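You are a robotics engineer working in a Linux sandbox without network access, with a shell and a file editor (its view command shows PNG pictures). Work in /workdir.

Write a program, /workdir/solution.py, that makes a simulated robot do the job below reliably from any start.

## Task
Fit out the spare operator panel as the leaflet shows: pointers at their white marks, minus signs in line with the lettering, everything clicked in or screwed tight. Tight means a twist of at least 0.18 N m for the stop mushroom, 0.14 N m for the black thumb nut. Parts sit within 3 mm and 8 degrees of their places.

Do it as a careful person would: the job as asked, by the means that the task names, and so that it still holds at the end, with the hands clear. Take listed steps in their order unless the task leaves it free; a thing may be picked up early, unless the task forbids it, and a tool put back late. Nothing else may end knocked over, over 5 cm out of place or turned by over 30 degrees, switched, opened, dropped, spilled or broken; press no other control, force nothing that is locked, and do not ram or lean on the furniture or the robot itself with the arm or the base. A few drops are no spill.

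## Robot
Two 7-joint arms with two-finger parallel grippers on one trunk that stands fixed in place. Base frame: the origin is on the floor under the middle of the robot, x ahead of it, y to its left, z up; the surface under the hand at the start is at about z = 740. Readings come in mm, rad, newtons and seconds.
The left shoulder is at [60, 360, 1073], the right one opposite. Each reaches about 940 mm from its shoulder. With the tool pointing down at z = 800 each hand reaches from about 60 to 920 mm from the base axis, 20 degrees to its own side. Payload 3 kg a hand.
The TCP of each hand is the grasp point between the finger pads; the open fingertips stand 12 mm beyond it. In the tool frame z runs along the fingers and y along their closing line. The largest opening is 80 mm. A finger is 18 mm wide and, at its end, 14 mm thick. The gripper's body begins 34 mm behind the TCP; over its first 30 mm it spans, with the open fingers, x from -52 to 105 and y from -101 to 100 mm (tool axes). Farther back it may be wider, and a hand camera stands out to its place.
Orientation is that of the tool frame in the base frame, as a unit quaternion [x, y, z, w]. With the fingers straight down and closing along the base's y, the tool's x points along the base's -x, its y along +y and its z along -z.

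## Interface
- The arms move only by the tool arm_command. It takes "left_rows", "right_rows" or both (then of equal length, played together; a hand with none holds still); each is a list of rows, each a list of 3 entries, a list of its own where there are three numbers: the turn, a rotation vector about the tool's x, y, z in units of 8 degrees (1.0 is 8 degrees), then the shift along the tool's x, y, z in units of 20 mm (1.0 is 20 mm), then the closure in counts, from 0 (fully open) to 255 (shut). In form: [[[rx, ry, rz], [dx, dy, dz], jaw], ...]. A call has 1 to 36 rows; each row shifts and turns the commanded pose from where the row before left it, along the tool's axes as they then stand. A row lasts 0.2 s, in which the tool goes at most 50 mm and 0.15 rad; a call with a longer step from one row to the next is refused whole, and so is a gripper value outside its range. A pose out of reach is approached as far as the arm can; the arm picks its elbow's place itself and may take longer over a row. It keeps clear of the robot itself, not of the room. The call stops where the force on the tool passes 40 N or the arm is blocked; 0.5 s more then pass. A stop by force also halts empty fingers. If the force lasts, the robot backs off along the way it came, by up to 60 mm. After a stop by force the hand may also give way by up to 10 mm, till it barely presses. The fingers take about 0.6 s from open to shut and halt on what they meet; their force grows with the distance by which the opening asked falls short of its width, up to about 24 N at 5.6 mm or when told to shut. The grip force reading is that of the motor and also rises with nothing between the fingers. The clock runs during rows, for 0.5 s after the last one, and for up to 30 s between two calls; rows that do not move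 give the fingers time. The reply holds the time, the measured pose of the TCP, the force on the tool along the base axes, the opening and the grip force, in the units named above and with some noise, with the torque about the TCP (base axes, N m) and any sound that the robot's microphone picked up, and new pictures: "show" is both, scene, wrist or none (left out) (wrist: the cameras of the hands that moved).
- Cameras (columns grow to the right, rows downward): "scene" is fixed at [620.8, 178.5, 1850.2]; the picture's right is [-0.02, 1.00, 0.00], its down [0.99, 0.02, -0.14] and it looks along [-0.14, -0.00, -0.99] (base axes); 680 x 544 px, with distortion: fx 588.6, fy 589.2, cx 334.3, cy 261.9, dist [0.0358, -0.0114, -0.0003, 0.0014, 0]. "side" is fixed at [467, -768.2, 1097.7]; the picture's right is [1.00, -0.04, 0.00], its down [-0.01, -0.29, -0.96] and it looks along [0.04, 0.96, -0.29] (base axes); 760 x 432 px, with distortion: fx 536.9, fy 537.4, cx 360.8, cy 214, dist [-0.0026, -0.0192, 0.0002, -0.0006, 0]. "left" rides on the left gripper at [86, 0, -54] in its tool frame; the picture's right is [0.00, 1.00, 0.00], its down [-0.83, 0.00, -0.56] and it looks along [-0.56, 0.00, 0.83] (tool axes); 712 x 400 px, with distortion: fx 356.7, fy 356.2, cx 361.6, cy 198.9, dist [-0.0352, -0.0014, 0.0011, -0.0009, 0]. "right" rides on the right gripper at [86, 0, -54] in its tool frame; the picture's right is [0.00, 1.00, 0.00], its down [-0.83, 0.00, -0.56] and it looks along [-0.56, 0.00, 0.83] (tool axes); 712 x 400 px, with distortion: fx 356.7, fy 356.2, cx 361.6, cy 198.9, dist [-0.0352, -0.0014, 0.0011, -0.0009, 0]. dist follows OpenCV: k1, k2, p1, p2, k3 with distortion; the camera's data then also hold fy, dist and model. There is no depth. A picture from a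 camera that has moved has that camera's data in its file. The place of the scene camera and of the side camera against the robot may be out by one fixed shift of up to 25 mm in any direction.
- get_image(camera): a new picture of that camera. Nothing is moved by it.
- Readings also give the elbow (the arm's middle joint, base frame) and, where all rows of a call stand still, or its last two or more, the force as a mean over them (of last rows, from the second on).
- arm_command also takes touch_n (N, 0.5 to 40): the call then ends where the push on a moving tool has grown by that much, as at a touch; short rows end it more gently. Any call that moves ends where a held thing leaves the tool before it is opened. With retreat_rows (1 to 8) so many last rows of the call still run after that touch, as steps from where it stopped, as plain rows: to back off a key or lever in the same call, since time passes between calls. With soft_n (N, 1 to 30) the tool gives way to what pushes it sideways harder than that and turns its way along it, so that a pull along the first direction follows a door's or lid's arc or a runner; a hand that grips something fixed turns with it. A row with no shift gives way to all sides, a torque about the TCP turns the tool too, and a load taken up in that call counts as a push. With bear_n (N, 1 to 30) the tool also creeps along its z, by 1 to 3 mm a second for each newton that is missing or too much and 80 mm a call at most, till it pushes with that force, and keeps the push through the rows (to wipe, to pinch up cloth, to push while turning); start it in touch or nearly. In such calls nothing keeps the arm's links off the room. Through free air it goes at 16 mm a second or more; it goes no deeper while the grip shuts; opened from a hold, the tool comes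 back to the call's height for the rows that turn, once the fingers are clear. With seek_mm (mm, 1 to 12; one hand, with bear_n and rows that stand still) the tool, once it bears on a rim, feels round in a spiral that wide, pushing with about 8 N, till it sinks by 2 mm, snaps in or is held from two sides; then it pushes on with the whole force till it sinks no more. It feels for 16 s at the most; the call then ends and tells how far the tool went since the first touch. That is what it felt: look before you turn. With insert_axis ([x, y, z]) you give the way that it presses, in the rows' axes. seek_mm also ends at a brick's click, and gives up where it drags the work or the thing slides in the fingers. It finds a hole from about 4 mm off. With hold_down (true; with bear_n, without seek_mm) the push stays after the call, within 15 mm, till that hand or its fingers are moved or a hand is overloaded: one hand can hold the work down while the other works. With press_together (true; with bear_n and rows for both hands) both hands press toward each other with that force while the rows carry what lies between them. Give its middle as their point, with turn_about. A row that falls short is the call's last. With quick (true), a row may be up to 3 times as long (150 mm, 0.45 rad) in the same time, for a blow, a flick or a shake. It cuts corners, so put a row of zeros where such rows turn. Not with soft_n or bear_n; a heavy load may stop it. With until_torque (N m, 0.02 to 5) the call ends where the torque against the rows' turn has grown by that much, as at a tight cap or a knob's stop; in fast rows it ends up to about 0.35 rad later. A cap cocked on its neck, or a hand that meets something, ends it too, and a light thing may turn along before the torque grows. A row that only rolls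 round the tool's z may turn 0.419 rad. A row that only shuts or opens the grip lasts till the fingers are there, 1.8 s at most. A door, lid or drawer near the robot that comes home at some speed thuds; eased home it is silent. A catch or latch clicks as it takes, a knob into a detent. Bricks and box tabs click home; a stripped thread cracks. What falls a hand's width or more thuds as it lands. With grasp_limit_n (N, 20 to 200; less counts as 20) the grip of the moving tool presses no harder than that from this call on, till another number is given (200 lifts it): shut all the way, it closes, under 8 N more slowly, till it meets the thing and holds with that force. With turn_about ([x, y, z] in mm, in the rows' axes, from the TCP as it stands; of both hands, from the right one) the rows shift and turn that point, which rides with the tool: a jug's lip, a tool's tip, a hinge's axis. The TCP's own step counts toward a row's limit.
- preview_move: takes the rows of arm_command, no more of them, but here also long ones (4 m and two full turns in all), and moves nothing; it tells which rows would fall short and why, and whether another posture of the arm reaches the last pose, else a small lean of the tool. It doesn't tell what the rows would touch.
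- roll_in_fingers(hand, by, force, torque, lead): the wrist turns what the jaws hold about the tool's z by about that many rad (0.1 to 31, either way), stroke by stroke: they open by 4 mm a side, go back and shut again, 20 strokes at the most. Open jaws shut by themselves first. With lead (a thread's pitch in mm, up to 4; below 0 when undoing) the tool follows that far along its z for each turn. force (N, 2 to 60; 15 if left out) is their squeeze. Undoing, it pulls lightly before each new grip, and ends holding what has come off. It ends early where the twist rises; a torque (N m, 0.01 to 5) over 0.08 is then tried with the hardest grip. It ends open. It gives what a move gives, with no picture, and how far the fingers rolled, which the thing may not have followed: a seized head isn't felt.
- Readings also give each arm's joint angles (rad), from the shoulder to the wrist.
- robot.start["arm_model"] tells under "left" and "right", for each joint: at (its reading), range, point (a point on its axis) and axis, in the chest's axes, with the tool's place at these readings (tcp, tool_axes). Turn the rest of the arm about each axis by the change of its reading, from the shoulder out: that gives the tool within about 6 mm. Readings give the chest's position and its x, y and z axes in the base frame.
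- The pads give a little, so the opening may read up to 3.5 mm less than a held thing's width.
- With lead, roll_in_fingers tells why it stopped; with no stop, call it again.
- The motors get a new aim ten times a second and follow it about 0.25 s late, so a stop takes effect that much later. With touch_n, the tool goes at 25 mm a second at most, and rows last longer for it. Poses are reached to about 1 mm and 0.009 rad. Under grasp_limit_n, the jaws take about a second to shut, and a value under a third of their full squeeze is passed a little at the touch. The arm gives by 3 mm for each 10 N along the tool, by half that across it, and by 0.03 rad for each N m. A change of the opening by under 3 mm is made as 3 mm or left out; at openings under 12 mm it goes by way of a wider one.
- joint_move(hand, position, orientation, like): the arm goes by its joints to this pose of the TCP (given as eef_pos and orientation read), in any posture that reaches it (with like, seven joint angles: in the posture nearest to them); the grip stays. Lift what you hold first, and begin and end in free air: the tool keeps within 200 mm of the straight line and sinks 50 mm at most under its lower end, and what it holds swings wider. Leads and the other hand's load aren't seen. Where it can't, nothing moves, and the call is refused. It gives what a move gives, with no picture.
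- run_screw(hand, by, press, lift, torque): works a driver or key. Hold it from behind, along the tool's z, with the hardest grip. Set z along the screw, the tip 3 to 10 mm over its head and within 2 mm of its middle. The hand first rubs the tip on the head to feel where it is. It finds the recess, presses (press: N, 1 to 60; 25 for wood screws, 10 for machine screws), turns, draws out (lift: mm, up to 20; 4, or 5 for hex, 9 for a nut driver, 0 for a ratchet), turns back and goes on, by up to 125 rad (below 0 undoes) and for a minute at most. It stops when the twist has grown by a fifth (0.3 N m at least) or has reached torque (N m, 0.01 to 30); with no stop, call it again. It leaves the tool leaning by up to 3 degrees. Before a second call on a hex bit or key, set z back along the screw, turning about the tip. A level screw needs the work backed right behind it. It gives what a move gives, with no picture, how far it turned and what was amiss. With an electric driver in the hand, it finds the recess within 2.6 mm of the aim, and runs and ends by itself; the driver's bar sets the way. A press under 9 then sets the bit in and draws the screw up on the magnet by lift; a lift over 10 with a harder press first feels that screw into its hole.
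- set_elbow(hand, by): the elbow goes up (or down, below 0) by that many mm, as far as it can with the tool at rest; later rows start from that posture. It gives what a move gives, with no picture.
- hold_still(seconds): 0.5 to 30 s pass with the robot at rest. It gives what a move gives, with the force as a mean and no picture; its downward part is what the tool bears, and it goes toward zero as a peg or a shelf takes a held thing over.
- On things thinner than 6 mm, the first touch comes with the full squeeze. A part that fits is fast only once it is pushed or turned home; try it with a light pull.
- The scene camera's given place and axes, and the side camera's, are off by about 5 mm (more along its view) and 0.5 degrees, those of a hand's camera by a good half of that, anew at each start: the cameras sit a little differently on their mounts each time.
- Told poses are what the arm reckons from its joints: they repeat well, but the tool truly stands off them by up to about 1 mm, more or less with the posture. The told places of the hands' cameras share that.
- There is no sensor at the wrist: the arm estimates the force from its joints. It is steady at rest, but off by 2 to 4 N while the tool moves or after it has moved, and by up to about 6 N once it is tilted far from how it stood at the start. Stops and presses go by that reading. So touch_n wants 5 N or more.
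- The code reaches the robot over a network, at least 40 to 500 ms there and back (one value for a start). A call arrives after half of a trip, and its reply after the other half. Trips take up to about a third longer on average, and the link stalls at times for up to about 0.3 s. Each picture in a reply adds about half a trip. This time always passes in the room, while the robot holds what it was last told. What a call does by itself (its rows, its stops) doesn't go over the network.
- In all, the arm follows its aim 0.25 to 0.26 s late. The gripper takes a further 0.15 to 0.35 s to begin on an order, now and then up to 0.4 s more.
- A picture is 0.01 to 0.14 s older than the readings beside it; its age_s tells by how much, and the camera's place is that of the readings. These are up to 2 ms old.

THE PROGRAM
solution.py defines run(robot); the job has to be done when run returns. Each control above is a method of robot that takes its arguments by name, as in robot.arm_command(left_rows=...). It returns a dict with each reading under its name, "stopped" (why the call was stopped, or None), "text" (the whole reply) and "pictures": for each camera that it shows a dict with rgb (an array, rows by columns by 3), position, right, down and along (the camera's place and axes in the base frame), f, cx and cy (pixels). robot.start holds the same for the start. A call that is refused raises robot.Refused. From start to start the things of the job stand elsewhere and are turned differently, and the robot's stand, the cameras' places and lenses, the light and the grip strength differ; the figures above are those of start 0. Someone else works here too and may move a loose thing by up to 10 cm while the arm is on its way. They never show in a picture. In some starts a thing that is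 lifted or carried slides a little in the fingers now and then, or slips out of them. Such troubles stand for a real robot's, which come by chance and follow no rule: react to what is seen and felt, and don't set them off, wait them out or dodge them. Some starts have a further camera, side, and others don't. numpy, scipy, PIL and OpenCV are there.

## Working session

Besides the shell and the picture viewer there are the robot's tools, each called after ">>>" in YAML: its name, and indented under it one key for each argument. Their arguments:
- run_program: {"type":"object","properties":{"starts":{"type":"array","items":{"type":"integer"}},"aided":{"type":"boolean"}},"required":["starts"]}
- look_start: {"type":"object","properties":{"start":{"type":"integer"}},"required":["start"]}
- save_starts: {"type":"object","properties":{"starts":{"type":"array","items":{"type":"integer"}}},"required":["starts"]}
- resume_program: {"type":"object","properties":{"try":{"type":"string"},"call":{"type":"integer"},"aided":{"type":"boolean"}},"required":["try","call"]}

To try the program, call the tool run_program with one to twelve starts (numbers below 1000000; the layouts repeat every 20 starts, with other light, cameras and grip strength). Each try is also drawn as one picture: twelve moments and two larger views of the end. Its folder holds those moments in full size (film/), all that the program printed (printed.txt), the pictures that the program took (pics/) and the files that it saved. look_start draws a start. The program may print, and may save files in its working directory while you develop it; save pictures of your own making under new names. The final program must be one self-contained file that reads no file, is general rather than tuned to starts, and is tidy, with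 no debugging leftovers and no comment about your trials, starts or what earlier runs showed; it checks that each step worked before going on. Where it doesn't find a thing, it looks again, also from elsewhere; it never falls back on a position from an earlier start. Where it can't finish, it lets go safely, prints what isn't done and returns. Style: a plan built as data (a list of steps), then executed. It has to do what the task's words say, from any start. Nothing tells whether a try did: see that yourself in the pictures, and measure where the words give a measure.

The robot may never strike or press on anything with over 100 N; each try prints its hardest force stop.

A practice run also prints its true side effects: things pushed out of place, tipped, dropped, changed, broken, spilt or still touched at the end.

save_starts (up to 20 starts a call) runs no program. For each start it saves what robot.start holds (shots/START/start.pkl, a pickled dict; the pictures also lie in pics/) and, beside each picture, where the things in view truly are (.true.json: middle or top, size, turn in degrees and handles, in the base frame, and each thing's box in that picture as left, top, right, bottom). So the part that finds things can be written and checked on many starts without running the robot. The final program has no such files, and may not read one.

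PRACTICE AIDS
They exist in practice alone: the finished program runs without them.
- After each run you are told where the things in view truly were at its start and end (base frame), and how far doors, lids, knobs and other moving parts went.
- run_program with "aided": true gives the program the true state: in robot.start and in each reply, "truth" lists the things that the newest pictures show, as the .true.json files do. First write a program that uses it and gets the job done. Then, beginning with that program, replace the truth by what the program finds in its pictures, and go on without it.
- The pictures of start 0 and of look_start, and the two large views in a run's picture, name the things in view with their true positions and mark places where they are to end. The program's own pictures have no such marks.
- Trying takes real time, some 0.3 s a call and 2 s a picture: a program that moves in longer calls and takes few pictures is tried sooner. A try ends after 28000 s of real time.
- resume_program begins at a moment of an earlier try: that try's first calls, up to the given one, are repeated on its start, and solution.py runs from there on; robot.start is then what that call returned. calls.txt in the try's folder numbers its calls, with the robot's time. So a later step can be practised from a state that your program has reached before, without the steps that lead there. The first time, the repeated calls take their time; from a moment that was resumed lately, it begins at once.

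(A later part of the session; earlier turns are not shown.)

>>> run_program:
  starts: [1,5,7,14,10,11]
  aided: true

```text
start 1: the program ran to its end; ended at 1827 s after 868 calls; force stops 3, the hardest at 40 N; side effects: none; picture: runs/022_start1/film.png
truly, at the start (base frame, mm): stop collar middle [677.0, 309.0, 745.0], turned -150.0 degrees; scale ring middle [779.0, -223.0, 744.0], turned 7.0 degrees; hand feed wheel middle [793.0, 4.0, 748.0], turned -61.0 degrees; green lamp lens middle [792.0, 271.0, 751.0], turned -115.0 degrees; orange lamp lens middle [462.0, 397.0, 751.0], turned 118.0 degrees; red lamp lens middle [477.0, 6.0, 751.0], turned 156.0 degrees; green push button middle [441.0, 278.0, 753.0], turned 97.0 degrees; red push button middle [785.0, 341.0, 753.0], turned 108.0 degrees; white push button middle [780.0, 160.0, 753.0], turned 164.0 degrees; blue push button middle [615.0, 231.0, 753.0], turned -61.0 degrees; pointer knob middle [609.0, 432.0, 749.0], turned -123.0 degrees; pointer knob middle [499.0, 128.0, 749.0], turned 144.0 degrees; pointer knob middle [593.0, -209.0, 749.0], turned 151.0 degrees; white plus keycap middle [650.0, -343.0, 750.0], turned -20.0 degrees; yellow minus keycap middle [682.0, -431.0, 750.0], turned -161.0 degrees; yellow minus keycap middle [765.0, -302.0, 750.0], turned -62.0 degrees
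truly, at the end (base frame, mm): stop collar middle [673.0, 126.0, 791.0], turned -135.0 degrees; scale ring middle [575.0, -111.0, 790.0], turned -38.0 degrees; hand feed wheel middle [575.0, -111.0, 804.0], turned -91.0 degrees; green lamp lens middle [683.0, 62.0, 790.0], turned 148.0 degrees; orange lamp lens middle [683.0, 22.0, 790.0], turned 131.0 degrees; red lamp lens middle [683.0, -18.0, 790.0], turned -81.0 degrees; green push button middle [570.0, 135.0, 788.0], turned 82.0 degrees; red push button middle [570.0, 87.0, 788.0], turned 153.0 degrees; white push button middle [570.0, 39.0, 788.0], turned 179.0 degrees; blue push button middle [570.0, -9.0, 788.0], turned -61.0 degrees; pointer knob middle [629.0, 14.0, 798.0], turned -90.0 degrees; pointer knob middle [629.0, 66.0, 798.0], turned -90.0 degrees; pointer knob middle [629.0, -38.0, 798.0], turned -90.0 degrees; white plus keycap middle [697.0, -112.0, 788.0], turned -1.0 degrees; yellow minus keycap middle [637.0, -112.0, 788.0], turned -90.0 degrees; yellow minus keycap middle [667.0, -81.0, 788.0], turned -90.0 degrees
Trying again: the fingers met something on their way to the red lens.
Trying again: the fingers met something on their way to the red lens.
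Trying again: the fingers met something on their way to the red lens.
Trying again: the knob isn't where it was.
The panel is fitted out.

start 5: the program ran to its end; ended at 1959 s after 1096 calls; force stops 0; side effects: none; picture: runs/022_start5/film.png
truly, at the start (base frame, mm): stop collar middle [751.0, 47.0, 745.0], turned 21.0 degrees; scale ring middle [740.0, -330.0, 744.0], turned -163.0 degrees; hand feed wheel middle [493.0, -337.0, 748.0], turned 17.0 degrees; green lamp lens middle [374.0, 115.0, 751.0], turned -99.0 degrees; orange lamp lens middle [651.0, 122.0, 751.0], turned 35.0 degrees; red lamp lens middle [592.0, 269.0, 751.0], turned -97.0 degrees; green push button middle [480.0, 207.0, 753.0], turned 123.0 degrees; red push button middle [403.0, -69.0, 753.0], turned -152.0 degrees; white push button middle [756.0, 235.0, 753.0], turned 107.0 degrees; blue push button middle [588.0, 134.0, 753.0], turned 171.0 degrees; pointer knob middle [691.0, 326.0, 749.0], turned -136.0 degrees; pointer knob middle [438.0, 89.0, 749.0], turned 134.0 degrees; pointer knob middle [565.0, -413.0, 749.0], turned -70.0 degrees; white plus keycap middle [655.0, -325.0, 750.0], turned -110.0 degrees; yellow minus keycap middle [751.0, -110.0, 750.0], turned 25.0 degrees; yellow minus keycap middle [631.0, -399.0, 750.0], turned 114.0 degrees
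truly, at the end (base frame, mm): stop collar middle [623.0, 26.0, 791.0], turned -24.0 degrees; scale ring middle [525.0, -212.0, 790.0], turned 168.0 degrees; hand feed wheel middle [526.0, -212.0, 804.0], turned 47.0 degrees; green lamp lens middle [633.0, -38.0, 790.0], turned -76.0 degrees; orange lamp lens middle [633.0, -78.0, 790.0], turned -128.0 degrees; red lamp lens middle [633.0, -118.0, 790.0], turned -127.0 degrees; green push button middle [520.0, 35.0, 788.0], turned 119.0 degrees; red push button middle [520.0, -13.0, 788.0], turned -139.0 degrees; white push button middle [520.0, -61.0, 788.0], turned 77.0 degrees; blue push button middle [520.0, -109.0, 788.0], turned 156.0 degrees; pointer knob middle [579.0, -138.0, 798.0], turned -90.0 degrees; pointer knob middle [579.0, -34.0, 798.0], turned -88.0 degrees; pointer knob middle [579.0, -86.0, 798.0], turned -89.0 degrees; white plus keycap middle [647.0, -212.0, 788.0], turned -90.0 degrees; yellow minus keycap middle [617.0, -182.0, 788.0], turned 90.0 degrees; yellow minus keycap middle [587.0, -212.0, 788.0], turned 90.0 degrees
Trying again: the stop collar couldn't be made out.
The panel is fitted out.

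start 7: the program ran to its end; ended at 1810 s after 840 calls; force stops 0; side effects: none; picture: runs/022_start7/film.png
truly, at the start (base frame, mm): stop collar middle [728.0, 90.0, 745.0], turned -30.0 degrees; scale ring middle [352.0, -52.0, 744.0], turned 148.0 degrees; hand feed wheel middle [563.0, -206.0, 748.0], turned -139.0 degrees; green lamp lens middle [670.0, 378.0, 751.0], turned 8.0 degrees; orange lamp lens middle [518.0, 378.0, 751.0], turned -65.0 degrees; red lamp lens middle [682.0, 216.0, 751.0], turned 82.0 degrees; green push button middle [395.0, 134.0, 753.0], turned -107.0 degrees; red push button middle [453.0, 50.0, 753.0], turned -117.0 degrees; white push button middle [717.0, 398.0, 753.0], turned 36.0 degrees; blue push button middle [571.0, 430.0, 753.0], turned 159.0 degrees; pointer knob middle [639.0, 278.0, 749.0], turned 62.0 degrees; pointer knob middle [412.0, 372.0, 749.0], turned 107.0 degrees; pointer knob middle [780.0, -232.0, 749.0], turned -122.0 degrees; white plus keycap middle [438.0, -220.0, 750.0], turned 169.0 degrees; yellow minus keycap middle [427.0, -8.0, 750.0], turned 69.0 degrees; yellow minus keycap middle [765.0, -286.0, 750.0], turned 122.0 degrees
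truly, at the end (base frame, mm): stop collar middle [622.0, 177.0, 791.0], turned 0.0 degrees; scale ring middle [525.0, -62.0, 790.0], turned 148.0 degrees; hand feed wheel middle [526.0, -62.0, 804.0], turned -148.0 degrees; green lamp lens middle [633.0, 112.0, 790.0], turned 70.0 degrees; orange lamp lens middle [633.0, 72.0, 790.0], turned 129.0 degrees; red lamp lens middle [633.0, 32.0, 790.0], turned 102.0 degrees; green push button middle [520.0, 185.0, 788.0], turned -107.0 degrees; red push button middle [520.0, 137.0, 788.0], turned -87.0 degrees; white push button middle [520.0, 89.0, 788.0], turned 36.0 degrees; blue push button middle [520.0, 41.0, 788.0], turned 161.0 degrees; pointer knob middle [579.0, 116.0, 798.0], turned -90.0 degrees; pointer knob middle [579.0, 64.0, 798.0], turned -91.0 degrees; pointer knob middle [579.0, 12.0, 798.0], turned -91.0 degrees; white plus keycap middle [647.0, -62.0, 788.0], turned -180.0 degrees; yellow minus keycap middle [617.0, -32.0, 788.0], turned 90.0 degrees; yellow minus keycap middle [587.0, -62.0, 788.0], turned 90.0 degrees
Trying again: the knob can't be put down as it is held.
Trying again: the hand wheel isn't where it was.
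The panel is fitted out.

start 14: the program ran to its end; ended at 1560 s after 803 calls; force stops 1, the hardest at 40 N; side effects: none; picture: runs/022_start14/film.png
truly, at the start (base frame, mm): stop collar middle [687.0, 286.0, 745.0], turned -75.0 degrees; scale ring middle [660.0, -245.0, 744.0], turned -8.0 degrees; hand feed wheel middle [505.0, -332.0, 748.0], turned 178.0 degrees; green lamp lens middle [529.0, 490.0, 751.0], turned -139.0 degrees; orange lamp lens middle [804.0, 405.0, 751.0], turned 156.0 degrees; red lamp lens middle [650.0, 358.0, 751.0], turned 49.0 degrees; green push button middle [711.0, 206.0, 753.0], turned -131.0 degrees; red push button middle [439.0, 133.0, 753.0], turned -121.0 degrees; white push button middle [591.0, 313.0, 753.0], turned -167.0 degrees; blue push button middle [733.0, 75.0, 753.0], turned -113.0 degrees; pointer knob middle [562.0, 412.0, 749.0], turned 128.0 degrees; pointer knob middle [486.0, 394.0, 749.0], turned -58.0 degrees; pointer knob middle [404.0, -46.0, 749.0], turned 119.0 degrees; white plus keycap middle [390.0, 2.0, 750.0], turned 153.0 degrees; yellow minus keycap middle [702.0, -128.0, 750.0], turned -122.0 degrees; yellow minus keycap middle [640.0, -159.0, 750.0], turned -25.0 degrees
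truly, at the end (base frame, mm): stop collar middle [623.0, 176.0, 791.0], turned -60.0 degrees; scale ring middle [525.0, -62.0, 790.0], turned -8.0 degrees; hand feed wheel middle [525.0, -63.0, 804.0], turned 178.0 degrees; green lamp lens middle [633.0, 112.0, 790.0], turned 151.0 degrees; orange lamp lens middle [633.0, 72.0, 790.0], turned 113.0 degrees; red lamp lens middle [633.0, 32.0, 790.0], turned 129.0 degrees; green push button middle [520.0, 185.0, 788.0], turned -130.0 degrees; red push button middle [520.0, 137.0, 788.0], turned -106.0 degrees; white push button middle [520.0, 89.0, 788.0], turned -168.0 degrees; blue push button middle [520.0, 41.0, 788.0], turned -83.0 degrees; pointer knob middle [579.0, 12.0, 798.0], turned -90.0 degrees; pointer knob middle [579.0, 64.0, 798.0], turned -90.0 degrees; pointer knob middle [579.0, 116.0, 798.0], turned -92.0 degrees; white plus keycap middle [617.0, -92.0, 788.0], turned -180.0 degrees; yellow minus keycap middle [587.0, -62.0, 788.0], turned 90.0 degrees; yellow minus keycap middle [617.0, -32.0, 788.0], turned -91.0 degrees
Trying again: the green button isn't where it was.
Trying again: the minus keycap isn't where it was.
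The panel is fitted out.

start 10: the program ran to its end; ended at 1843 s after 962 calls; force stops 1, the hardest at 40 N; side effects: none; picture: runs/022_start10/film.png
truly, at the start (base frame, mm): stop collar middle [742.0, 135.0, 745.0], turned -34.0 degrees; scale ring middle [442.0, -73.0, 744.0], turned 117.0 degrees; hand feed wheel middle [777.0, -279.0, 748.0], turned 48.0 degrees; green lamp lens middle [515.0, 220.0, 751.0], turned 16.0 degrees; orange lamp lens middle [766.0, 64.0, 751.0], turned -82.0 degrees; red lamp lens middle [470.0, 3.0, 751.0], turned 110.0 degrees; green push button middle [443.0, 118.0, 753.0], turned 178.0 degrees; red push button middle [565.0, 243.0, 753.0], turned -157.0 degrees; white push button middle [631.0, 399.0, 753.0], turned -135.0 degrees; blue push button middle [457.0, 305.0, 753.0], turned -84.0 degrees; pointer knob middle [754.0, 274.0, 749.0], turned 163.0 degrees; pointer knob middle [702.0, 288.0, 749.0], turned -178.0 degrees; pointer knob middle [752.0, -381.0, 749.0], turned -13.0 degrees; white plus keycap middle [684.0, -340.0, 750.0], turned 84.0 degrees; yellow minus keycap middle [787.0, -11.0, 750.0], turned 20.0 degrees; yellow minus keycap middle [680.0, -277.0, 750.0], turned -131.0 degrees
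truly, at the end (base frame, mm): stop collar middle [674.0, 127.0, 791.0], turned 11.0 degrees; scale ring middle [575.0, -112.0, 790.0], turned 117.0 degrees; hand feed wheel middle [576.0, -112.0, 804.0], turned 48.0 degrees; green lamp lens middle [683.0, 62.0, 790.0], turned 79.0 degrees; orange lamp lens middle [683.0, 22.0, 790.0], turned 65.0 degrees; red lamp lens middle [683.0, -18.0, 790.0], turned -47.0 degrees; green push button middle [570.0, 135.0, 788.0], turned 177.0 degrees; red push button middle [570.0, 87.0, 788.0], turned -127.0 degrees; white push button middle [570.0, 39.0, 788.0], turned -135.0 degrees; blue push button middle [570.0, -9.0, 788.0], turned -85.0 degrees; pointer knob middle [629.0, 14.0, 798.0], turned -90.0 degrees; pointer knob middle [629.0, 66.0, 798.0], turned -89.0 degrees; pointer knob middle [629.0, -38.0, 798.0], turned -91.0 degrees; white plus keycap middle [697.0, -112.0, 788.0], turned 90.0 degrees; yellow minus keycap middle [667.0, -82.0, 788.0], turned -90.0 degrees; yellow minus keycap middle [637.0, -112.0, 788.0], turned -89.0 degrees
Trying again: the orange lens couldn't be made out.
Trying again: the orange lens couldn't be made out.
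Trying again: the orange lens couldn't be made out.
Trying again: the orange lens couldn't be made out.
Trying again: the orange lens couldn't be made out.
Trying again: the orange lens couldn't be made out.
Trying again: the orange lens couldn't be made out.
Trying again: the scale ring wasn't gripped as meant.
The panel is fitted out.

start 11: the program ran to its end; ended at 1311 s after 850 calls; force stops 0; side effects: none; picture: runs/022_start11/film.png
truly, at the start (base frame, mm): stop collar middle [748.0, 252.0, 745.0], turned 179.0 degrees; scale ring middle [446.0, -175.0, 744.0], turned -118.0 degrees; hand feed wheel middle [506.0, -387.0, 748.0], turned 124.0 degrees; green lamp lens middle [727.0, 76.0, 751.0], turned -128.0 degrees; orange lamp lens middle [631.0, 241.0, 751.0], turned 103.0 degrees; red lamp lens middle [670.0, 326.0, 751.0], turned 156.0 degrees; green push button middle [581.0, 333.0, 753.0], turned 57.0 degrees; red push button middle [702.0, 27.0, 753.0], turned -160.0 degrees; white push button middle [526.0, 306.0, 753.0], turned -20.0 degrees; blue push button middle [391.0, 106.0, 753.0], turned 179.0 degrees; pointer knob middle [624.0, 423.0, 749.0], turned -168.0 degrees; pointer knob middle [732.0, 316.0, 749.0], turned 80.0 degrees; pointer knob middle [623.0, -274.0, 749.0], turned 0.0 degrees; white plus keycap middle [569.0, -348.0, 750.0], turned 171.0 degrees; yellow minus keycap middle [750.0, -40.0, 750.0], turned 78.0 degrees; yellow minus keycap middle [736.0, -201.0, 750.0], turned -71.0 degrees
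truly, at the end (base frame, mm): stop collar middle [623.0, 127.0, 791.0], turned -166.0 degrees; scale ring middle [525.0, -112.0, 790.0], turned -115.0 degrees; hand feed wheel middle [525.0, -112.0, 804.0], turned 124.0 degrees; green lamp lens middle [633.0, 62.0, 790.0], turned -104.0 degrees; orange lamp lens middle [633.0, 22.0, 790.0], turned 88.0 degrees; red lamp lens middle [633.0, -18.0, 790.0], turned 98.0 degrees; green push button middle [520.0, 135.0, 788.0], turned 55.0 degrees; red push button middle [520.0, 87.0, 788.0], turned 155.0 degrees; white push button middle [520.0, 39.0, 788.0], turned -21.0 degrees; blue push button middle [520.0, -9.0, 788.0], turned 162.0 degrees; pointer knob middle [579.0, -38.0, 798.0], turned -91.0 degrees; pointer knob middle [579.0, 66.0, 798.0], turned -89.0 degrees; pointer knob middle [579.0, 14.0, 798.0], turned -90.0 degrees; white plus keycap middle [617.0, -142.0, 788.0], turned 179.0 degrees; yellow minus keycap middle [617.0, -82.0, 788.0], turned 90.0 degrees; yellow minus keycap middle [587.0, -112.0, 788.0], turned -91.0 degrees
The left arm keeps its posture: it found no way there; nothing moved
Trying again: the left arm didn't reach its place.
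The left arm keeps its posture: it found no way there; nothing moved
Trying again: the left arm didn't reach its place.
The left arm keeps its posture: it found no way there; nothing moved
Trying again: the green button isn't where it was.
Trying again: the hand was stopped on its way.
Trying again: the hand was stopped on its way.
Trying again: the stop mushroom wasn't gripped as meant.
Trying again: the stop mushroom wasn't gripped as meant.
Trying again: the stop mushroom wasn't gripped as meant.
Trying again: the stop mushroom wasn't gripped as meant.
Trying again: the stop mushroom wasn't gripped as meant.
Trying again: the stop mushroom wasn't gripped as meant.
Trying again: the stop mushroom wasn't gripped as meant.
Trying again: the stop mushroom wasn't gripped as meant.
Trying again: the stop mushroom wasn't gripped as meant.
Stopped: the stop mushroom couldn't be fitted.
Not done: stop mushroom, thumb nut
```

```bash
cd /workdir/runs; grep -n -B8 -A3 "TROUBLE\|STOPPED" 022_start1/log.txt | cut -c1-230 | head -120
```

```text
52-   push [ 0.6  0.3 -0.1] [-9.4  7.9 24.7] True
53-   agree [ 0.6 -0.4  0. ] turn 0.0 share 0.90 match 0.96 | true-est [-0.6  0.4  0.3] dyaw 131.0 tilt 0
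54-STEP red lens (53, -18) attempt 0 t 369.9
55-  move left [-153.4    5.6  -34.8] cost 8.1 yaw -126 pitch -40 w 22 doubt 1.0 -> [ -8. 143.   0.] pitch 54
56-   reposed [-207.1  -69.1   80.4] [ 1.3  0.5 -0.2  2.  -0.6  1.1 -0.8] [ 0.8  0.5  0.2  1.9 -0.8  1.2 -0.6]
57-   sight [-153.4    6.2  -34.8] tilt 94 match 0.88 n 17 | true-est [ 0.4 -0.2 -0.2] dyaw 11.0 tilt 94
58-  move left [-153.4    6.2  -34.8] cost 8.1 yaw -125 pitch -40 w 22 doubt 0.5 -> [ -8. 143.   0.] pitch 54
59-   agree [-0.3 -0.5  0. ] turn 0.8 share 0.84 match 0.91 | true-est [ 0.5  0.3 -0.2] dyaw 10.2 tilt 94
60:TROUBLE the fingers met something on their way to the red lens
61-STEP red lens (53, -18) attempt 1 t 395.9
62-  move right [-153.4    6.2  -34.8] cost 8.5 yaw -125 pitch -40 w 22 doubt 0.5 -> [ -14. -146.    0.] pitch 54
63-   sight [-152.7    6.7  -34.8] tilt 94 match 0.88 n 17 | true-est [-0.3 -0.7 -0.2] dyaw 10.5 tilt 94
64-  move right [-152.7    6.7  -34.8] cost 8.1 yaw -125 pitch -40 w 22 doubt 0.5 -> [ -14. -146.    0.] pitch 54
65-   agree [-0.  -0.5  0. ] turn -0.3 share 0.79 match 0.93 | true-est [-0.2 -0.2 -0.2] dyaw 10.8 tilt 94
66:   STOPPED: stopped in row 8 (right hand): the force on the tool passed its limit at 40 N (the readings are from after the stop); the commande [-155.5    2.6  -23. ] [-0.1 -0.9 -0.9]
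67:TROUBLE the fingers met something on their way to the red lens
68-STEP red lens (53, -18) attempt 2 t 432.0
69-  move right [-152.7    6.7  -34.8] cost 10.0 yaw -125 pitch -40 w 22 doubt 0.5 -> [ -14. -146.    0.] pitch 54
70-   sight [-152.9    6.6  -34.8] tilt 94 match 0.88 n 17 | true-est [-0.1 -0.6 -0.2] dyaw 10.6 tilt 94
71-  move right [-152.9    6.6  -34.8] cost 10.0 yaw -125 pitch -40 w 22 doubt 0.5 -> [ -14. -146.    0.] pitch 54
72-   agree [ 0.2 -0.4  0. ] turn 0.3 share 0.78 match 0.93 | true-est [-0.3 -0.2 -0.2] dyaw 10.2 tilt 94
73:   STOPPED: stopped in row 7 (right hand): the force on the tool passed its limit at 40 N (the readings are from after the stop); the commande [-154.9    4.2  -19.8] [ 0.2 -0.3 -2.6]
74:   STOPPED: stopped in row 3 (right hand): the force on the tool passed its limit at 40 N (the readings are from after the stop); the commande [-155.2    2.1  -23.2] [ 0.6 -0.7 -1.3]
75:TROUBLE the fingers met something on their way to the red lens
76-STEP red lens (53, -18) attempt 3 t 456.4
77-  move right [-152.9    6.6  -34.8] cost 10.7 yaw -215 pitch -10 w 29 doubt 0.0 -> [-237.4    6.   -33.9] pitch 10
78-   sight [-153.1    5.4  -34.8] tilt 94 match 0.87 n 17 | true-est [ 0.1  0.6 -0.2] dyaw 10.4 tilt 94
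--
156-    heard: snap
157-   push [ 0.1  0.1 -2. ] [-6.6  4.3 20.3] True
158-   agree [-0.2  0.3  0. ] turn -0.6 share 0.92 match 0.61 | true-est [ 0.2 -0.3  0.1] dyaw 0.6 tilt 0
159-STEP knob (-1, 14) attempt 0 t 860.3
160-  move right [ -36.8 -209.1  -36.5] cost 2.7 yaw 84 pitch -0 w 20 doubt 0.0 -> [-1.  14.   2.4] pitch 0
161-   sight [ -35.9 -208.2  -36.5] tilt 0 match 0.77 n 11 | true-est [-1.1 -0.8 -0.5] dyaw 0.2 tilt 0
162-  move right [ -35.9 -208.2  -36.5] cost 2.0 yaw -269 pitch -0 w 20 doubt 0.0 -> [-1.  14.   2.4] pitch 0
163-   agree [ 0.1 -0.4  0. ] turn -60.4 share 0.15 match -0.17 | true-est [ 21.8 -83.4  -0.5] dyaw 52.6 tilt 0
164:TROUBLE the knob isn't where it was
165-STEP knob (-1, 14) attempt 1 t 887.7
166-  move right [ -35.9 -208.2  -36.5] cost 3.0 yaw 61 pitch -0 w 20 doubt 1.0 -> [-1.  14.   2.4] pitch 0
167-   sight: not there [ -35.9 -208.2  -36.5]
```

```bash
cd /workdir/runs && grep -n -B7 -A2 "TROUBLE\|STOPPED\|REFUSED" 022_start11/log.txt | cut -c1-230 | head -150
```

```text
5-   reposed [-25.6 -16.  103.5] [ 1.1  0.5 -0.5  2.   0.3  0.7  1.1] [ 0.5  0.4  0.1  2.  -0.1  0.7  1.4]
6-calibrated right [579.5  -0.4 785. ] 0.05 0.14 6
7-survey 19 parts
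8-STEP green lens (53, 62) attempt 0 t 94.6
9-  move left [146.9  75.8 -34.8] cost 9.2 yaw -228 pitch 20 w 22 doubt 1.0 -> [ -8. 143.   0.] pitch 74
10-    left hand out of reach, approached as far as the arm can: row 25 (row 25: the arm is stretched; short by 12.0 mm and 0.087 rad) [ 0.2  1.2  0.3  0.4 -0.3  2.1 -2.3]
11-    left hand out of reach, approached as far as the arm can: row 1 (row 1: the arm is stretched; short by 9.0 mm and 0.0 rad) [ 0.2  1.2  0.3  0.5 -0.3  2.1 -2.3]
12:   REFUSED [175.3  44.2 130. ] [ 0.2  1.2  0.3  0.5 -0.3  2.1 -2.3] (array([ 0.5,  1.2, -0.1,  0.6, -0.1,  1.9, -3.5]), -1.0)
13:TROUBLE the left arm didn't reach its place
14-STEP green lens (53, 62) attempt 1 t 103.2
15-  move left [146.9  75.8 -34.8] cost 10.9 yaw -228 pitch 20 w 22 doubt 1.0 -> [ -8. 143.   0.] pitch 74
16-    left hand out of reach, approached as far as the arm can: row 1 (row 1: the arm is stretched; short by 5.0 mm and 0.035 rad) [ 0.2  1.2  0.3  0.5 -0.3  2.1 -2.3]
17-    left hand out of reach, approached as far as the arm can: row 1 (row 1: the arm is stretched; short by 9.0 mm and 0.0 rad) [ 0.2  1.2  0.3  0.4 -0.3  2.2 -2.3]
18:   REFUSED [175.3  44.2 130. ] [ 0.2  1.2  0.3  0.4 -0.3  2.2 -2.3] (array([ 0.5,  1.2, -0.1,  0.6, -0.1,  1.9, -3.5]), -1.0)
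19:TROUBLE the left arm didn't reach its place
20-STEP green lens (53, 62) attempt 2 t 110.0
21-  move left [146.9  75.8 -34.8] cost 11.3 yaw -138 pitch -0 w 29 doubt 1.0 -> [-309.3  -64.6  -33.9] pitch 0
--
53-   down [ 0.2 -1.4 -0.4] [ 1.9 -1.3  0.8] short 0.0
54-  move left [-300.   -75.   -34.8] cost 5.8 yaw -178 pitch -40 w 22 doubt 0.0 -> [ -8. 143.   0.] pitch 54
55-   reposed [-395.8  -78.7   80.2] [ 0.9  0.2  0.6  2.5 -1.2  0.9 -0.7] [-0.3 -0.6  1.9  2.6 -0.3  0.4 -1.2]
56-   sight [-301.1  -76.2  -34.8] tilt 94 match 0.87 n 18 | true-est [ 0.1  0.2 -0.2] dyaw 10.5 tilt 94
57-  move left [-301.1  -76.2  -34.8] cost 5.8 yaw -179 pitch -40 w 22 doubt 0.0 -> [ -8. 143.   0.] pitch 54
58-   agree [0. 0. 0.] turn -0.1 share 0.90 match 0.90 | true-est [ 0.1  0.1 -0.2] dyaw 10.6 tilt 94
59-   grip [-0.1 -0.3  0.4] w 21.0 of 22.0 [-0.5 -2.2  1.3] 26.2
60:   REFUSED [ -6.6 148.3  80. ] [-2.3 -0.6  2.4  2.1  1.4  1.4 -2.6] (array([ 0.1,  0.5,  0.1,  2.1,  1.1,  1.1, -2.5]), np.float64(0.9543146161854033))
61-   hold [-1.   0.4 -0.7] [ 0.   0.4 -0. ] share 0.61 w 21.0 | true-est [ 0.2  0.4 -2.2] dyaw -167.0 tilt 2
62-   down [0.3 0.1 0.1] [ 4.  -1.5 -0.3] short 0.0
--
93-   push [-0.6  0.3  0.9] [-7.7  3.7 18.1] True
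94-   agree [0.5 0.6 0. ] turn 0.0 share 0.83 match 0.97 | true-est [-0.5 -0.6  0.3] dyaw 98.0 tilt 0
95-STEP green button (-60, 135) attempt 0 t 462.9
96-  move left [  0.8 333.5 -32.8] cost 1.4 yaw -105 pitch -0 w 30 doubt 0.0 -> [-60.  135.  -11.5] pitch 0
97-   sight [  1.9 333.1 -32.8] tilt 0 match 0.90 n 16 | true-est [-0.9 -0.1 -0.2] dyaw 57.0 tilt 0
98-  move left [  1.9 333.1 -32.8] cost 1.2 yaw -105 pitch -0 w 30 doubt 0.0 -> [-60.  135.  -11.5] pitch 0
99-   agree [ 0.1 -0.1  0. ] turn 0.0 share 0.00 match -0.98 | true-est [-18.9 -98.   -0.2] dyaw 55.0 tilt 0
100:TROUBLE the green button isn't where it was
101-STEP green button (-60, 135) attempt 1 t 478.1
102-  move left [  1.9 333.1 -32.8] cost 1.1 yaw -75 pitch -0 w 30 doubt 0.0 -> [-60.  135.  -11.5] pitch 0
--
227-   agree [-0.2 -0.7  0. ] turn -1.1 share 0.66 match 0.88 | true-est [0.2 0.7 0.1] dyaw 0.1 tilt 0
228-STEP scale ring (-55, -112) attempt 0 t 952.1
229-  move right [-133.1 -174.7  -41.4] cost 2.2 yaw 0 pitch -0 w 58 doubt 0.0 -> [ -55. -112.    0.] pitch 0
230-   sight [-133.7 -176.1  -41.4] tilt 0 match 0.77 n 5 | true-est [-0.3  1.1 -0.6] dyaw -118.0 tilt 0
231-  move right [-133.7 -176.1  -41.4] cost 2.1 yaw 0 pitch -0 w 58 doubt 0.0 -> [ -55. -112.    0.] pitch 0
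232-   agree [0.3 0.5 0. ] turn 0.0 share 0.45 match 0.90 | true-est [-0.5  0.6 -0.6] dyaw -118.0 tilt 0
233-   grip [ 0.1 -0.5  0.3] w 57.0 of 58.0 [-1.2 -1.4  0.3] 26.7
234:   STOPPED: stopped in row 3 (right hand): the held thing left the tool; the commanded pose is now the measured one [-133.5 -175.9   79.7] [-0.6 -1.2 -2.6]
235:TROUBLE the hand was stopped on its way
236-STEP scale ring (-55, -112) attempt 1 t 974.7
237-  move right [-135.  -172.7  -41.4] cost 2.2 yaw 30 pitch -0 w 58 doubt 0.0 -> [ -55. -112.    0.] pitch 0
--
263-STEP stop mushroom (43, 126) attempt 0 t 1085.7
264-  move left [-51.7 457.7 -31.5] cost 1.3 yaw 30 pitch -0 w 40 doubt 0.0 -> [ 43.  126.   10.1] pitch 0
265-   sight [-51.  457.4 -31.5] tilt 0 match 1.00 n 2 
266-  move left [-51.  457.4 -31.5] cost 1.1 yaw 30 pitch -0 w 40 doubt 0.0 -> [ 43.  126.   10.1] pitch 0
267-   agree [ 0.2 -0.1  0. ] turn 0.0 share 0.72 match 1.00 
268-   grip [ 0.4 -0.9 -0.6] w 38.7 of 39.6 [-0.6 -0.8 -2.1] 26.9
269-    heard: thud
270:   STOPPED: stopped in row 3 (left hand): the held thing left the tool; the commanded pose is now the measured one [-17.2 338.6  80.4] [-0.4 -2.6 -0.5]
271:TROUBLE the hand was stopped on its way
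272-STEP stop mushroom (43, 126) attempt 1 t 1115.3
273-  move left [-64.4 468.3 -31.5] cost 1.3 yaw 0 pitch -0 w 40 doubt 0.0 -> [ 43.  126.   10.1] pitch 0
274-   sight [-66.4 471.2 -31.5] tilt 0 match 0.93 n 2 
275-  move left [-66.4 471.2 -31.5] cost 1.1 yaw 0 pitch -0 w 40 doubt 0.0 -> [ 43.  126.   10.1] pitch 0
276-   agree [ 0.1 -0.5  0. ] turn 0.0 share 0.40 match 0.90 
277-   grip [-0.3 -0.  -0.5] w 30.3 of 39.6 [-1.4 -1.6  2.3] 27.6
278:TROUBLE the stop mushroom wasn't gripped as meant
279-STEP stop mushroom (43, 126) attempt 2 t 1135.3
280-  move left [-66.4 471.2 -31.5] cost 1.0 yaw -30 pitch -0 w 40 doubt 0.0 -> [ 43.  126.   10.1] pitch 0
281-   sight [-66.5 473.3 -31.5] tilt 0 match 0.93 n 2 
282-  move left [-66.5 473.3 -31.5] cost 1.1 yaw -30 pitch -0 w 40 doubt 0.0 -> [ 43.  126.   10.1] pitch 0
283-   agree [-0.4  0.   0. ] turn 0.0 share 0.28 match 0.88 
284-   grip [-0.3 -0.1  0.6] w 30.3 of 39.6 [-2.2 -1.8  0.9] 26.6
285:TROUBLE the stop mushroom wasn't gripped as meant
286-STEP stop mushroom (43, 126) attempt 3 t 1154.1
287-  move left [-66.5 473.3 -31.5] cost 1.0 yaw -60 pitch -0 w 40 doubt 0.0 -> [ 43.  126.   10.1] pitch 0
288-   sight [-64.9 473.9 -31.5] tilt 0 match 0.93 n 2 
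289-  move left [-64.9 473.9 -31.5] cost 1.1 yaw -60 pitch -0 w 40 doubt 0.0 -> [ 43.  126.   10.1] pitch 0
290-   agree [ 0.  -0.6  0. ] turn 0.0 share 0.31 match 0.89 
291-   grip [0.2 0.2 0. ] w 30.3 of 39.6 [-0.8  0.   0.2] 26.5
292:TROUBLE the stop mushroom wasn't gripped as meant
293-STEP stop mushroom (43, 126) attempt 4 t 1174.1
294-  move left [-64.9 473.9 -31.5] cost 1.0 yaw -90 pitch -0 w 40 doubt 0.0 -> [ 43.  126.   10.1] pitch 0
295-   sight [-63.8 474.8 -31.5] tilt 0 match 0.93 n 2 
296-  move left [-63.8 474.8 -31.5] cost 1.1 yaw -90 pitch -0 w 40 doubt 0.0 -> [ 43.  126.   10.1] pitch 0
297-   agree [0.3 0.2 0. ] turn 0.0 share 0.32 match 0.88 
298-   grip [-0.3  0.3  0.3] w 30.6 of 39.6 [-0.9 -1.2  0. ] 27.3
299:TROUBLE the stop mushroom wasn't gripped as meant
300-STEP stop mushroom (43, 126) attempt 5 t 1195.7
301-  move left [-63.8 474.8 -31.5] cost 1.0 yaw -120 pitch -0 w 40 doubt 0.0 -> [ 43.  126.   10.1] pitch 0
302-   sight [-61.2 473.6 -31.5] tilt 0 match 0.94 n 2 
303-  move left [-61.2 473.6 -31.5] cost 1.1 yaw -120 pitch -0 w 40 doubt 0.0 -> [ 43.  126.   10.1] pitch 0
304-   agree [-0.3 -0.4  0. ] turn 0.0 share 0.31 match 0.88 
305-   grip [0.1 0.6 0.3] w 30.3 of 39.6 [-0.6 -1.5  0.5] 27.1
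306:TROUBLE the stop mushroom wasn't gripped as meant
307-STEP stop mushroom (43, 126) attempt 6 t 1214.9
308-  move left [-61.2 473.6 -31.5] cost 1.0 yaw -150 pitch -0 w 40 doubt 0.0 -> [ 43.  126.   10.1] pitch 0
309-   sight [-59.4 472.7 -31.5] tilt 0 match 0.93 n 2 
310-  move left [-59.4 472.7 -31.5] cost 1.1 yaw -150 pitch -0 w 40 doubt 0.0 -> [ 43.  126.   10.1] pitch 0
311-   agree [0.3 0.1 0. ] turn 0.0 share 0.39 match 0.85 
312-   grip [ 0.6 -0.3  0.3] w 30.3 of 39.6 [ 0.7 -1.2  0.9] 27.3
313:TROUBLE the stop mushroom wasn't gripped as meant
314-STEP stop mushroom (43, 126) attempt 7 t 1233.7
315-  move left [-59.4 472.7 -31.5] cost 1.1 yaw -180 pitch -0 w 40 doubt 0.0 -> [ 43.  126.   10.1] pitch 0
316-   sight [-59.7 470.9 -31.5] tilt 0 match 0.93 n 2 
317-  move left [-59.7 470.9 -31.5] cost 1.2 yaw -180 pitch -0 w 40 doubt 0.0 -> [ 43.  126.   10.1] pitch 0
318-   agree [-1.   0.2  0. ] turn 0.0 share 0.32 match 0.87 
319-   grip [ 0.4 -0.2  0.6] w 30.3 of 39.6 [ 0.6 -0.8  2.2] 27.1
320:TROUBLE the stop mushroom wasn't gripped as meant
321-STEP stop mushroom (43, 126) attempt 8 t 1254.0
322-  move left [-59.7 470.9 -31.5] cost 1.2 yaw -240 pitch -0 w 40 doubt 0.0 -> [ 43.  126.   10.1] pitch 0
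323-   reposed [-59.3 470.5  79.9] [ 0.4  0.2 -0.6  2.5  0.2  0.5  1.7] [-0.1  0.2 -0.1  2.5  0.   0.5  1.8]
324-   sight [-60.2 468.7 -31.5] tilt 0 match 0.94 n 2 
325-  move left [-60.2 468.7 -31.5] cost 1.2 yaw -240 pitch -0 w 40 doubt 0.0 -> [ 43.  126.   10.1] pitch 0
326-   agree [ 0.3 -0.   0. ] turn 0.0 share 0.36 match 0.85 
327-   grip [-0.4 -0.2  0.5] w 30.3 of 39.6 [ 0.5 -1.8 -0.3] 27.4
328:TROUBLE the stop mushroom wasn't gripped as meant
329-STEP stop mushroom (43, 126) attempt 9 t 1285.2
330-  move left [-60.2 468.7 -31.5] cost 1.1 yaw 90 pitch -0 w 40 doubt 0.0 -> [ 43.  126.   10.1] pitch 0
331-   sight [-61.2 469.3 -31.5] tilt 0 match 0.94 n 2 
332-  move left [-61.2 469.3 -31.5] cost 1.2 yaw 90 pitch -0 w 40 doubt 0.0 -> [ 43.  126.   10.1] pitch 0
333-   agree [ 0.2 -0.6  0. ] turn 0.0 share 0.39 match 0.88 
334-   grip [-0.1 -0.2  0. ] w 30.3 of 39.6 [ 1.2 -0.6  0.3] 26.4
335:TROUBLE the stop mushroom wasn't gripped as meant
```

```bash
cd /workdir/runs && for s in 5 7 14; do echo == $s; grep -n -B14 -A3 "TROUBLE\|STOPPED\|REFUSED" 022_start$s/log.txt | cut -c1-210 | head -70; done
```

```text
== 5
311-   survey right -90 200 stop collar
312-   survey right 120 260 stop collar
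313-   survey right -200 430 stop collar
314-   survey right 130 500 stop collar
315-   reposed [ -14.6 -500.2  238.5] [ 0.2  0.1 -0.7  2.1  0.1  1.  -0.5] [-0.2  0.1 -0.2  2.1  0.   1.  -0.5]
316-   survey left 0 60 stop collar
317-   survey left 110 40 stop collar
318-   survey left -90 200 stop collar
319-   survey left 120 260 stop collar
320-   survey left -200 430 stop collar
321-   survey left 130 500 stop collar
322-   survey left 100 250 stop collar
323-  move left [170.6 146.4 -40.9] cost 1.5 yaw 0 pitch -0 w 54 doubt 0.0 -> [ 43. 126.   0.] pitch 0
324-   sight: not there [170.6 146.4 -40.9]
325:TROUBLE the stop collar couldn't be made out
326-STEP stop collar (43, 126) attempt 1 t 1368.7
327-   survey left 100 250 stop collar
328-   survey left -160 250 stop collar
== 7
123-   grip [ 0.  -0.3  0.4] w 28.7 of 29.6 [-1.7  0.9  1.6] 29.6
124-   hold [0.  0.3 1.1] [ 0.   1.9 -0. ] share 0.29 w 28.3 | true-est [-0.6 -0.7  4. ] dyaw 160.9 tilt 0
125-   in [ 1.3 -0.3  5. ] [-1.  -0.3  2.2] underside -6.5 short 0.0
126-    heard: snap
127-   seek [ 1.7 -0.2  3.7] [-1.6 -1.7  1.9] nd): it sank and bears again, or is held from
128-   agree [0. 0. 0.] turn 0.0 share 0.73 match 0.88 | true-est [-0.  -0.   0.2] dyaw 161.0 tilt 0
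129-STEP knob (-1, 66) attempt 0 t 767.4
130-  move left [ 59.5 226.6 -36.5] cost 2.3 yaw -135 pitch -0 w 20 doubt 0.0 -> [-1.  66.   2.4] pitch 0
131-   sight [ 58.9 227.2 -36.5] tilt 0 match 0.81 n 12 | true-est [ 0.1  0.8 -0.5] dyaw 0.0 tilt 0
132-  move left [ 58.9 227.2 -36.5] cost 2.1 yaw -133 pitch -0 w 20 doubt 0.0 -> [-1.  66.   2.4] pitch 0
133-   agree [ 0.4 -0.   0. ] turn 1.3 share 0.75 match 0.70 | true-est [-0.3  0.8 -0.5] dyaw -1.3 tilt 0
134-   grip [-0.5  0.1 -0.7] w 19.2 of 20.0 [-2.3  0.9  0.2] 29.8
135-   reposed [ -1.   66.1 130.2] [ 1.2  0.4 -0.8  2.1  0.4  0.8  1.5] [ 0.4  0.3  0.1  2.1 -0.   0.7  1.8]
136-   hold [-0. -0. -0.] [ 0.   9.3 -0. ] share 0.72 w 19.2 | true-est [ 1.6  1.6 -0. ] dyaw -1.4 tilt 0
137:TROUBLE the knob can't be put down as it is held
138-   hold [-0.   0.5 -0.3] [-0.   0.8 -0. ] share 0.70 w 19.2 | true-est [1.4 1.3 0.1] dyaw -1.1 tilt 9
139-   down [ 0.2 -0.3  2.1] [-2.4 -0.3  0.9] short 0.0
140-STEP knob (-1, 66) attempt 1 t 839.5
--
230-STEP stop collar (43, 126) attempt 0 t 1245.3
231-  move left [147.6  40.2 -40.9] cost 2.3 yaw 15 pitch -10 w 54 doubt 0.0 -> [ 43. 126.   0.] pitch 10
232-   sight [148.   39.7 -40.9] tilt 0 match 0.69 n 4 | true-est [ 0.   0.3 -0.1] dyaw -30.0 tilt 0
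233-  move left [148.   39.7 -40.9] cost 2.1 yaw 15 pitch -10 w 54 doubt 0.0 -> [ 43. 126.   0.] pitch 10
234-   agree [0.4 0.1 0. ] turn 0.0 share 0.67 match 0.35 | true-est [-0.3  0.2 -0.1] dyaw -30.0 tilt 0
235-   grip [-0.6  0.1 -0.2] w 52.8 of 54.0 [-0.7  0.2  2.2] 30.3
236-   hold [-0.   0.6  0.2] [ 0.   2.8 -0. ] share 0.63 w 52.8 | true-est [0.2 1.  0.8] dyaw -29.7 tilt 0
237-   in [ 0.5  0.2 -0.1] [-0.8  0.7  6.4] underside -0.1 short 0.0
238-   agree [-0.2  0.8  0. ] turn 0.0 share 0.69 match 0.96 | true-est [-0.8  0.2 -0. ] dyaw 0.0 tilt 0
239-STEP hand wheel (-55, -112) attempt 0 t 1290.4
240-  move right [ -18.1 -256.9  -37.9] cost 1.8 yaw -60 pitch -0 w 46 doubt 0.0 -> [ -55.  -112.     9.6] pitch 0
241-   sight [ -18.2 -255.8  -38. ] tilt 0 match 0.87 n 3 | true-est [ 1.2 -0.2 -0. ] dyaw -139.0 tilt 0
242-  move right [ -18.2 -255.8  -38. ] cost 1.3 yaw -60 pitch -0 w 46 doubt 0.0 -> [ -55.  -112.     9.6] pitch 0
243-   agree [ 0.1 -0.   0. ] turn 0.0 share 0.02 match -0.88 | true-est [-41.9  30.8  -0. ] dyaw -132.0 tilt 0
244:TROUBLE the hand wheel isn't where it was
245-STEP hand wheel (-55, -112) attempt 1 t 1310.7
246-  move right [ -18.2 -255.8  -38. ] cost 1.5 yaw -90 pitch -0 w 46 doubt 0.0 -> [ -55.  -112.     9.6] pitch 0
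247-   sight [ -61.1 -224.8  -37.9] tilt 0 match 0.86 n 3 | true-est [ 1.1 -0.2 -0.1] dyaw -132.0 tilt 0
== 14
2-calibrated left [579.4  51.7 786.3] 0.13 0.20 6
3-   reposed [-228.6  489.1  283.7] [ 0.2 -0.8 -0.7  2.7 -0.5  1.2  0.4] [-0.3 -0.7 -0.3  2.7 -0.2  1.1  0.1]
4-   reposed [ 11.3 -32.  103.3] [ 0.   0.7  0.7  1.8 -0.5  0.9 -2.1] [ 0.5  0.5  0.1  1.8 -0.1  0.8 -2.4]
5-   reposed [-26.2 -16.8 102.9] [ 1.1  0.5 -0.5  1.9  0.4  0.8  1.1] [ 0.6  0.5  0.1  1.9 -0.1  0.8  1.4]
6-calibrated right [581.8  49.  784.6] 0.03 0.10 6
7-survey 19 parts
8-STEP green lens (53, 62) attempt 0 t 97.6
9-  move left [-51.4 439.5 -34.8] cost 9.6 yaw 24 pitch -0 w 29 doubt 0.0 -> [ 69.3 437.8 -33.9] pitch 0
10-   sight [-50.7 440.4 -34.8] tilt 94 match 0.90 n 19 | true-est [-0.3 -0.4 -0.2] dyaw 11.1 tilt 94
11-  move left [-50.7 440.4 -34.8] cost 9.4 yaw 30 pitch -0 w 29 doubt 0.0 -> [ 68.  437.1 -33.9] pitch 0
12-   agree [-0.5 -0.7  0. ] turn 1.9 share 0.78 match 0.93 | true-est [-0.1  0.  -0.2] dyaw 9.2 tilt 94
13-   grip [ 0.4  0.2 -0.5] w 27.2 of 28.6 [-0.9 -0.8  0.6] 27.4
14-   hold [-0.   2.4 -0.2] [-0. -0.  0.] share 0.57 w 27.2 | true-est [-0.7  1.9 -0.2] dyaw 7.1 tilt 94
15-   down [ 0.1 -0.  -0.7] [ 0.1 -0.1  3.9] short 0.5
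16:   STOPPED: stopped in row 1 (left hand): the force on the tool passed its limit at 40 N (the readings are from after the stop); the commanded [ 76.2 422.8 -34.1] [-0.2  0.9  1.1]
17-   not free 31.2 34.2 0.1
18-  move left [ 75.  425.  -34.8] cost 5.4 yaw -60 pitch -40 w 22 doubt 0.0 -> [ -8. 143.   0.] pitch 54
19-   sight [ 76.2 424.1 -34.8] tilt 94 match 0.91 n 19 | true-est [-0.2 -0.1 -0.2] dyaw 10.3 tilt 94
--
70-   sight [ -9.  142.8  14. ] tilt 0 match 0.99 n 17 | true-est [-0.   1.2  0. ] dyaw 144.0 tilt 0
71-  move left [ -9.  142.8  14. ] cost 0.9 yaw -60 pitch -0 w 22 doubt 0.0 -> [ 53.  -18.  -10.3] pitch 0
72-   agree [0.3 0.6 0. ] turn 0.0 share 0.83 match 0.98 | true-est [-0.3  0.6  0. ] dyaw 144.0 tilt 0
73-   grip [-0.3 -0.5 -0.2] w 20.6 of 22.0 [-1.4 -0.1  1.2] 27.4
74-   hold [-0.  -0.5 -0.6] [-0.  -0.4  0. ] share 0.82 w 20.6 | true-est [-0.3 -0.4 -0.2] dyaw 144.3 tilt 0
75-   in [-0.1 -0.2  1.9] [-0.5  1.7  3.2] underside -8.4 short 0.0
76-    heard: snap
77-   push [-0.1 -0.3  0.7] [-8.8  5.8 20. ] True
78-   agree [0.2 0.  0. ] turn 0.0 share 0.87 match 0.96 | true-est [-0.2 -0.   0.3] dyaw 129.0 tilt 0
79-STEP green button (-60, 135) attempt 0 t 422.2
80-  move left [131.  154.9 -32.8] cost 1.3 yaw -15 pitch -0 w 30 doubt 0.0 -> [-60.  135.  -11.5] pitch 0
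81-   sight [131.1 154.8 -32.8] tilt 0 match 0.89 n 16 | true-est [-0.1  1.2 -0.2] dyaw -131.0 tilt 0
82-  move left [131.1 154.8 -32.8] cost 1.1 yaw -15 pitch -0 w 30 doubt 0.0 -> [-60.  135.  -11.5] pitch 0
83-   agree [ 0.5 -0.   0. ] turn 0.0 share 0.59 match 0.00 | true-est [-0.6  1.2 -0.2] dyaw -131.0 tilt 0
84:TROUBLE the green button isn't where it was
85-STEP green button (-60, 135) attempt 1 t 433.8
86-  move left [131.1 154.8 -32.8] cost 1.3 yaw 45 pitch -0 w 30 doubt 0.0 -> [-60.  135.  -11.5] pitch 0
87-   reposed [130.9 154.5  80. ] [ 0.6  0.7 -0.5  1.7  0.4  0.8  0.8] [0.2 0.6 0.  1.7 0.  0.8 1. ]
--
193-   sight [  59.2 -209.2  -35.9] tilt 0 match 0.87 n 7 | true-est [ 0.8  0.2 -0.1] dyaw 0.2 tilt 0
194-  move right [  59.2 -209.2  -35.9] cost 1.9 yaw 65 pitch -0 w 20 doubt 0.0 -> [ 37.  -82.   -8.2] pitch 0
195-   agree [0.4 0.8 0. ] turn -0.4 share 0.77 match 0.90 | true-est [ 0.5 -0.5 -0.1] dyaw 0.6 tilt 0
196-   grip [-0.5  0.5 -0.2] w 19.3 of 20.0 [0.2 0.7 1.2] 26.7
197-   hold [ 0.  -0.1 -0.7] [ 0.   6.1 -0. ] share 0.83 w 19.3 | true-est [-1.1 -0.5  0.3] dyaw -0.9 tilt 1
198-   in [-0.6  0.4  2.6] [-2.5  2.9  1.6] underside -5.6 short 0.0
199-    heard: snap
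200-   push [-1.   0.6  1.1] [-10.5  -1.4  19.1] True
201-   agree [0.6 0.4 0. ] turn -0.8 share 0.75 match 0.87 | true-est [-0.6 -0.4  0.1] dyaw -0.2 tilt 0
202-STEP minus keycap (7, -112) attempt 0 t 869.5
203-  move right [ 121.7 -178.2  -35.9] cost 1.8 yaw -30 pitch -0 w 20 doubt 0.0 -> [   7.  -112.    -8.2] pitch 0
204-   sight [ 121.6 -177.7  -36. ] tilt 0 match 0.86 n 6 | true-est [ 0.4 -0.3 -0. ] dyaw -0.7 tilt 0
205-  move right [ 121.6 -177.7  -36. ] cost 1.8 yaw -31 pitch -0 w 20 doubt 0.0 -> [   7.  -112.    -8.2] pitch 0
206-   agree [ 0.2 -0.3  0. ] turn 0.5 share 0.02 match -0.91 | true-est [ 39.2 -86.   -0. ] dyaw 8.8 tilt 0
207:TROUBLE the minus keycap isn't where it was
208-STEP minus keycap (7, -112) attempt 1 t 880.6
209-  move right [ 121.6 -177.7  -36. ] cost 1.7 yaw -211 pitch -0 w 20 doubt 0.0 -> [   7.  -112.    -8.2] pitch 0
210-   sight: not there [ 121.6 -177.7  -36. ]
```

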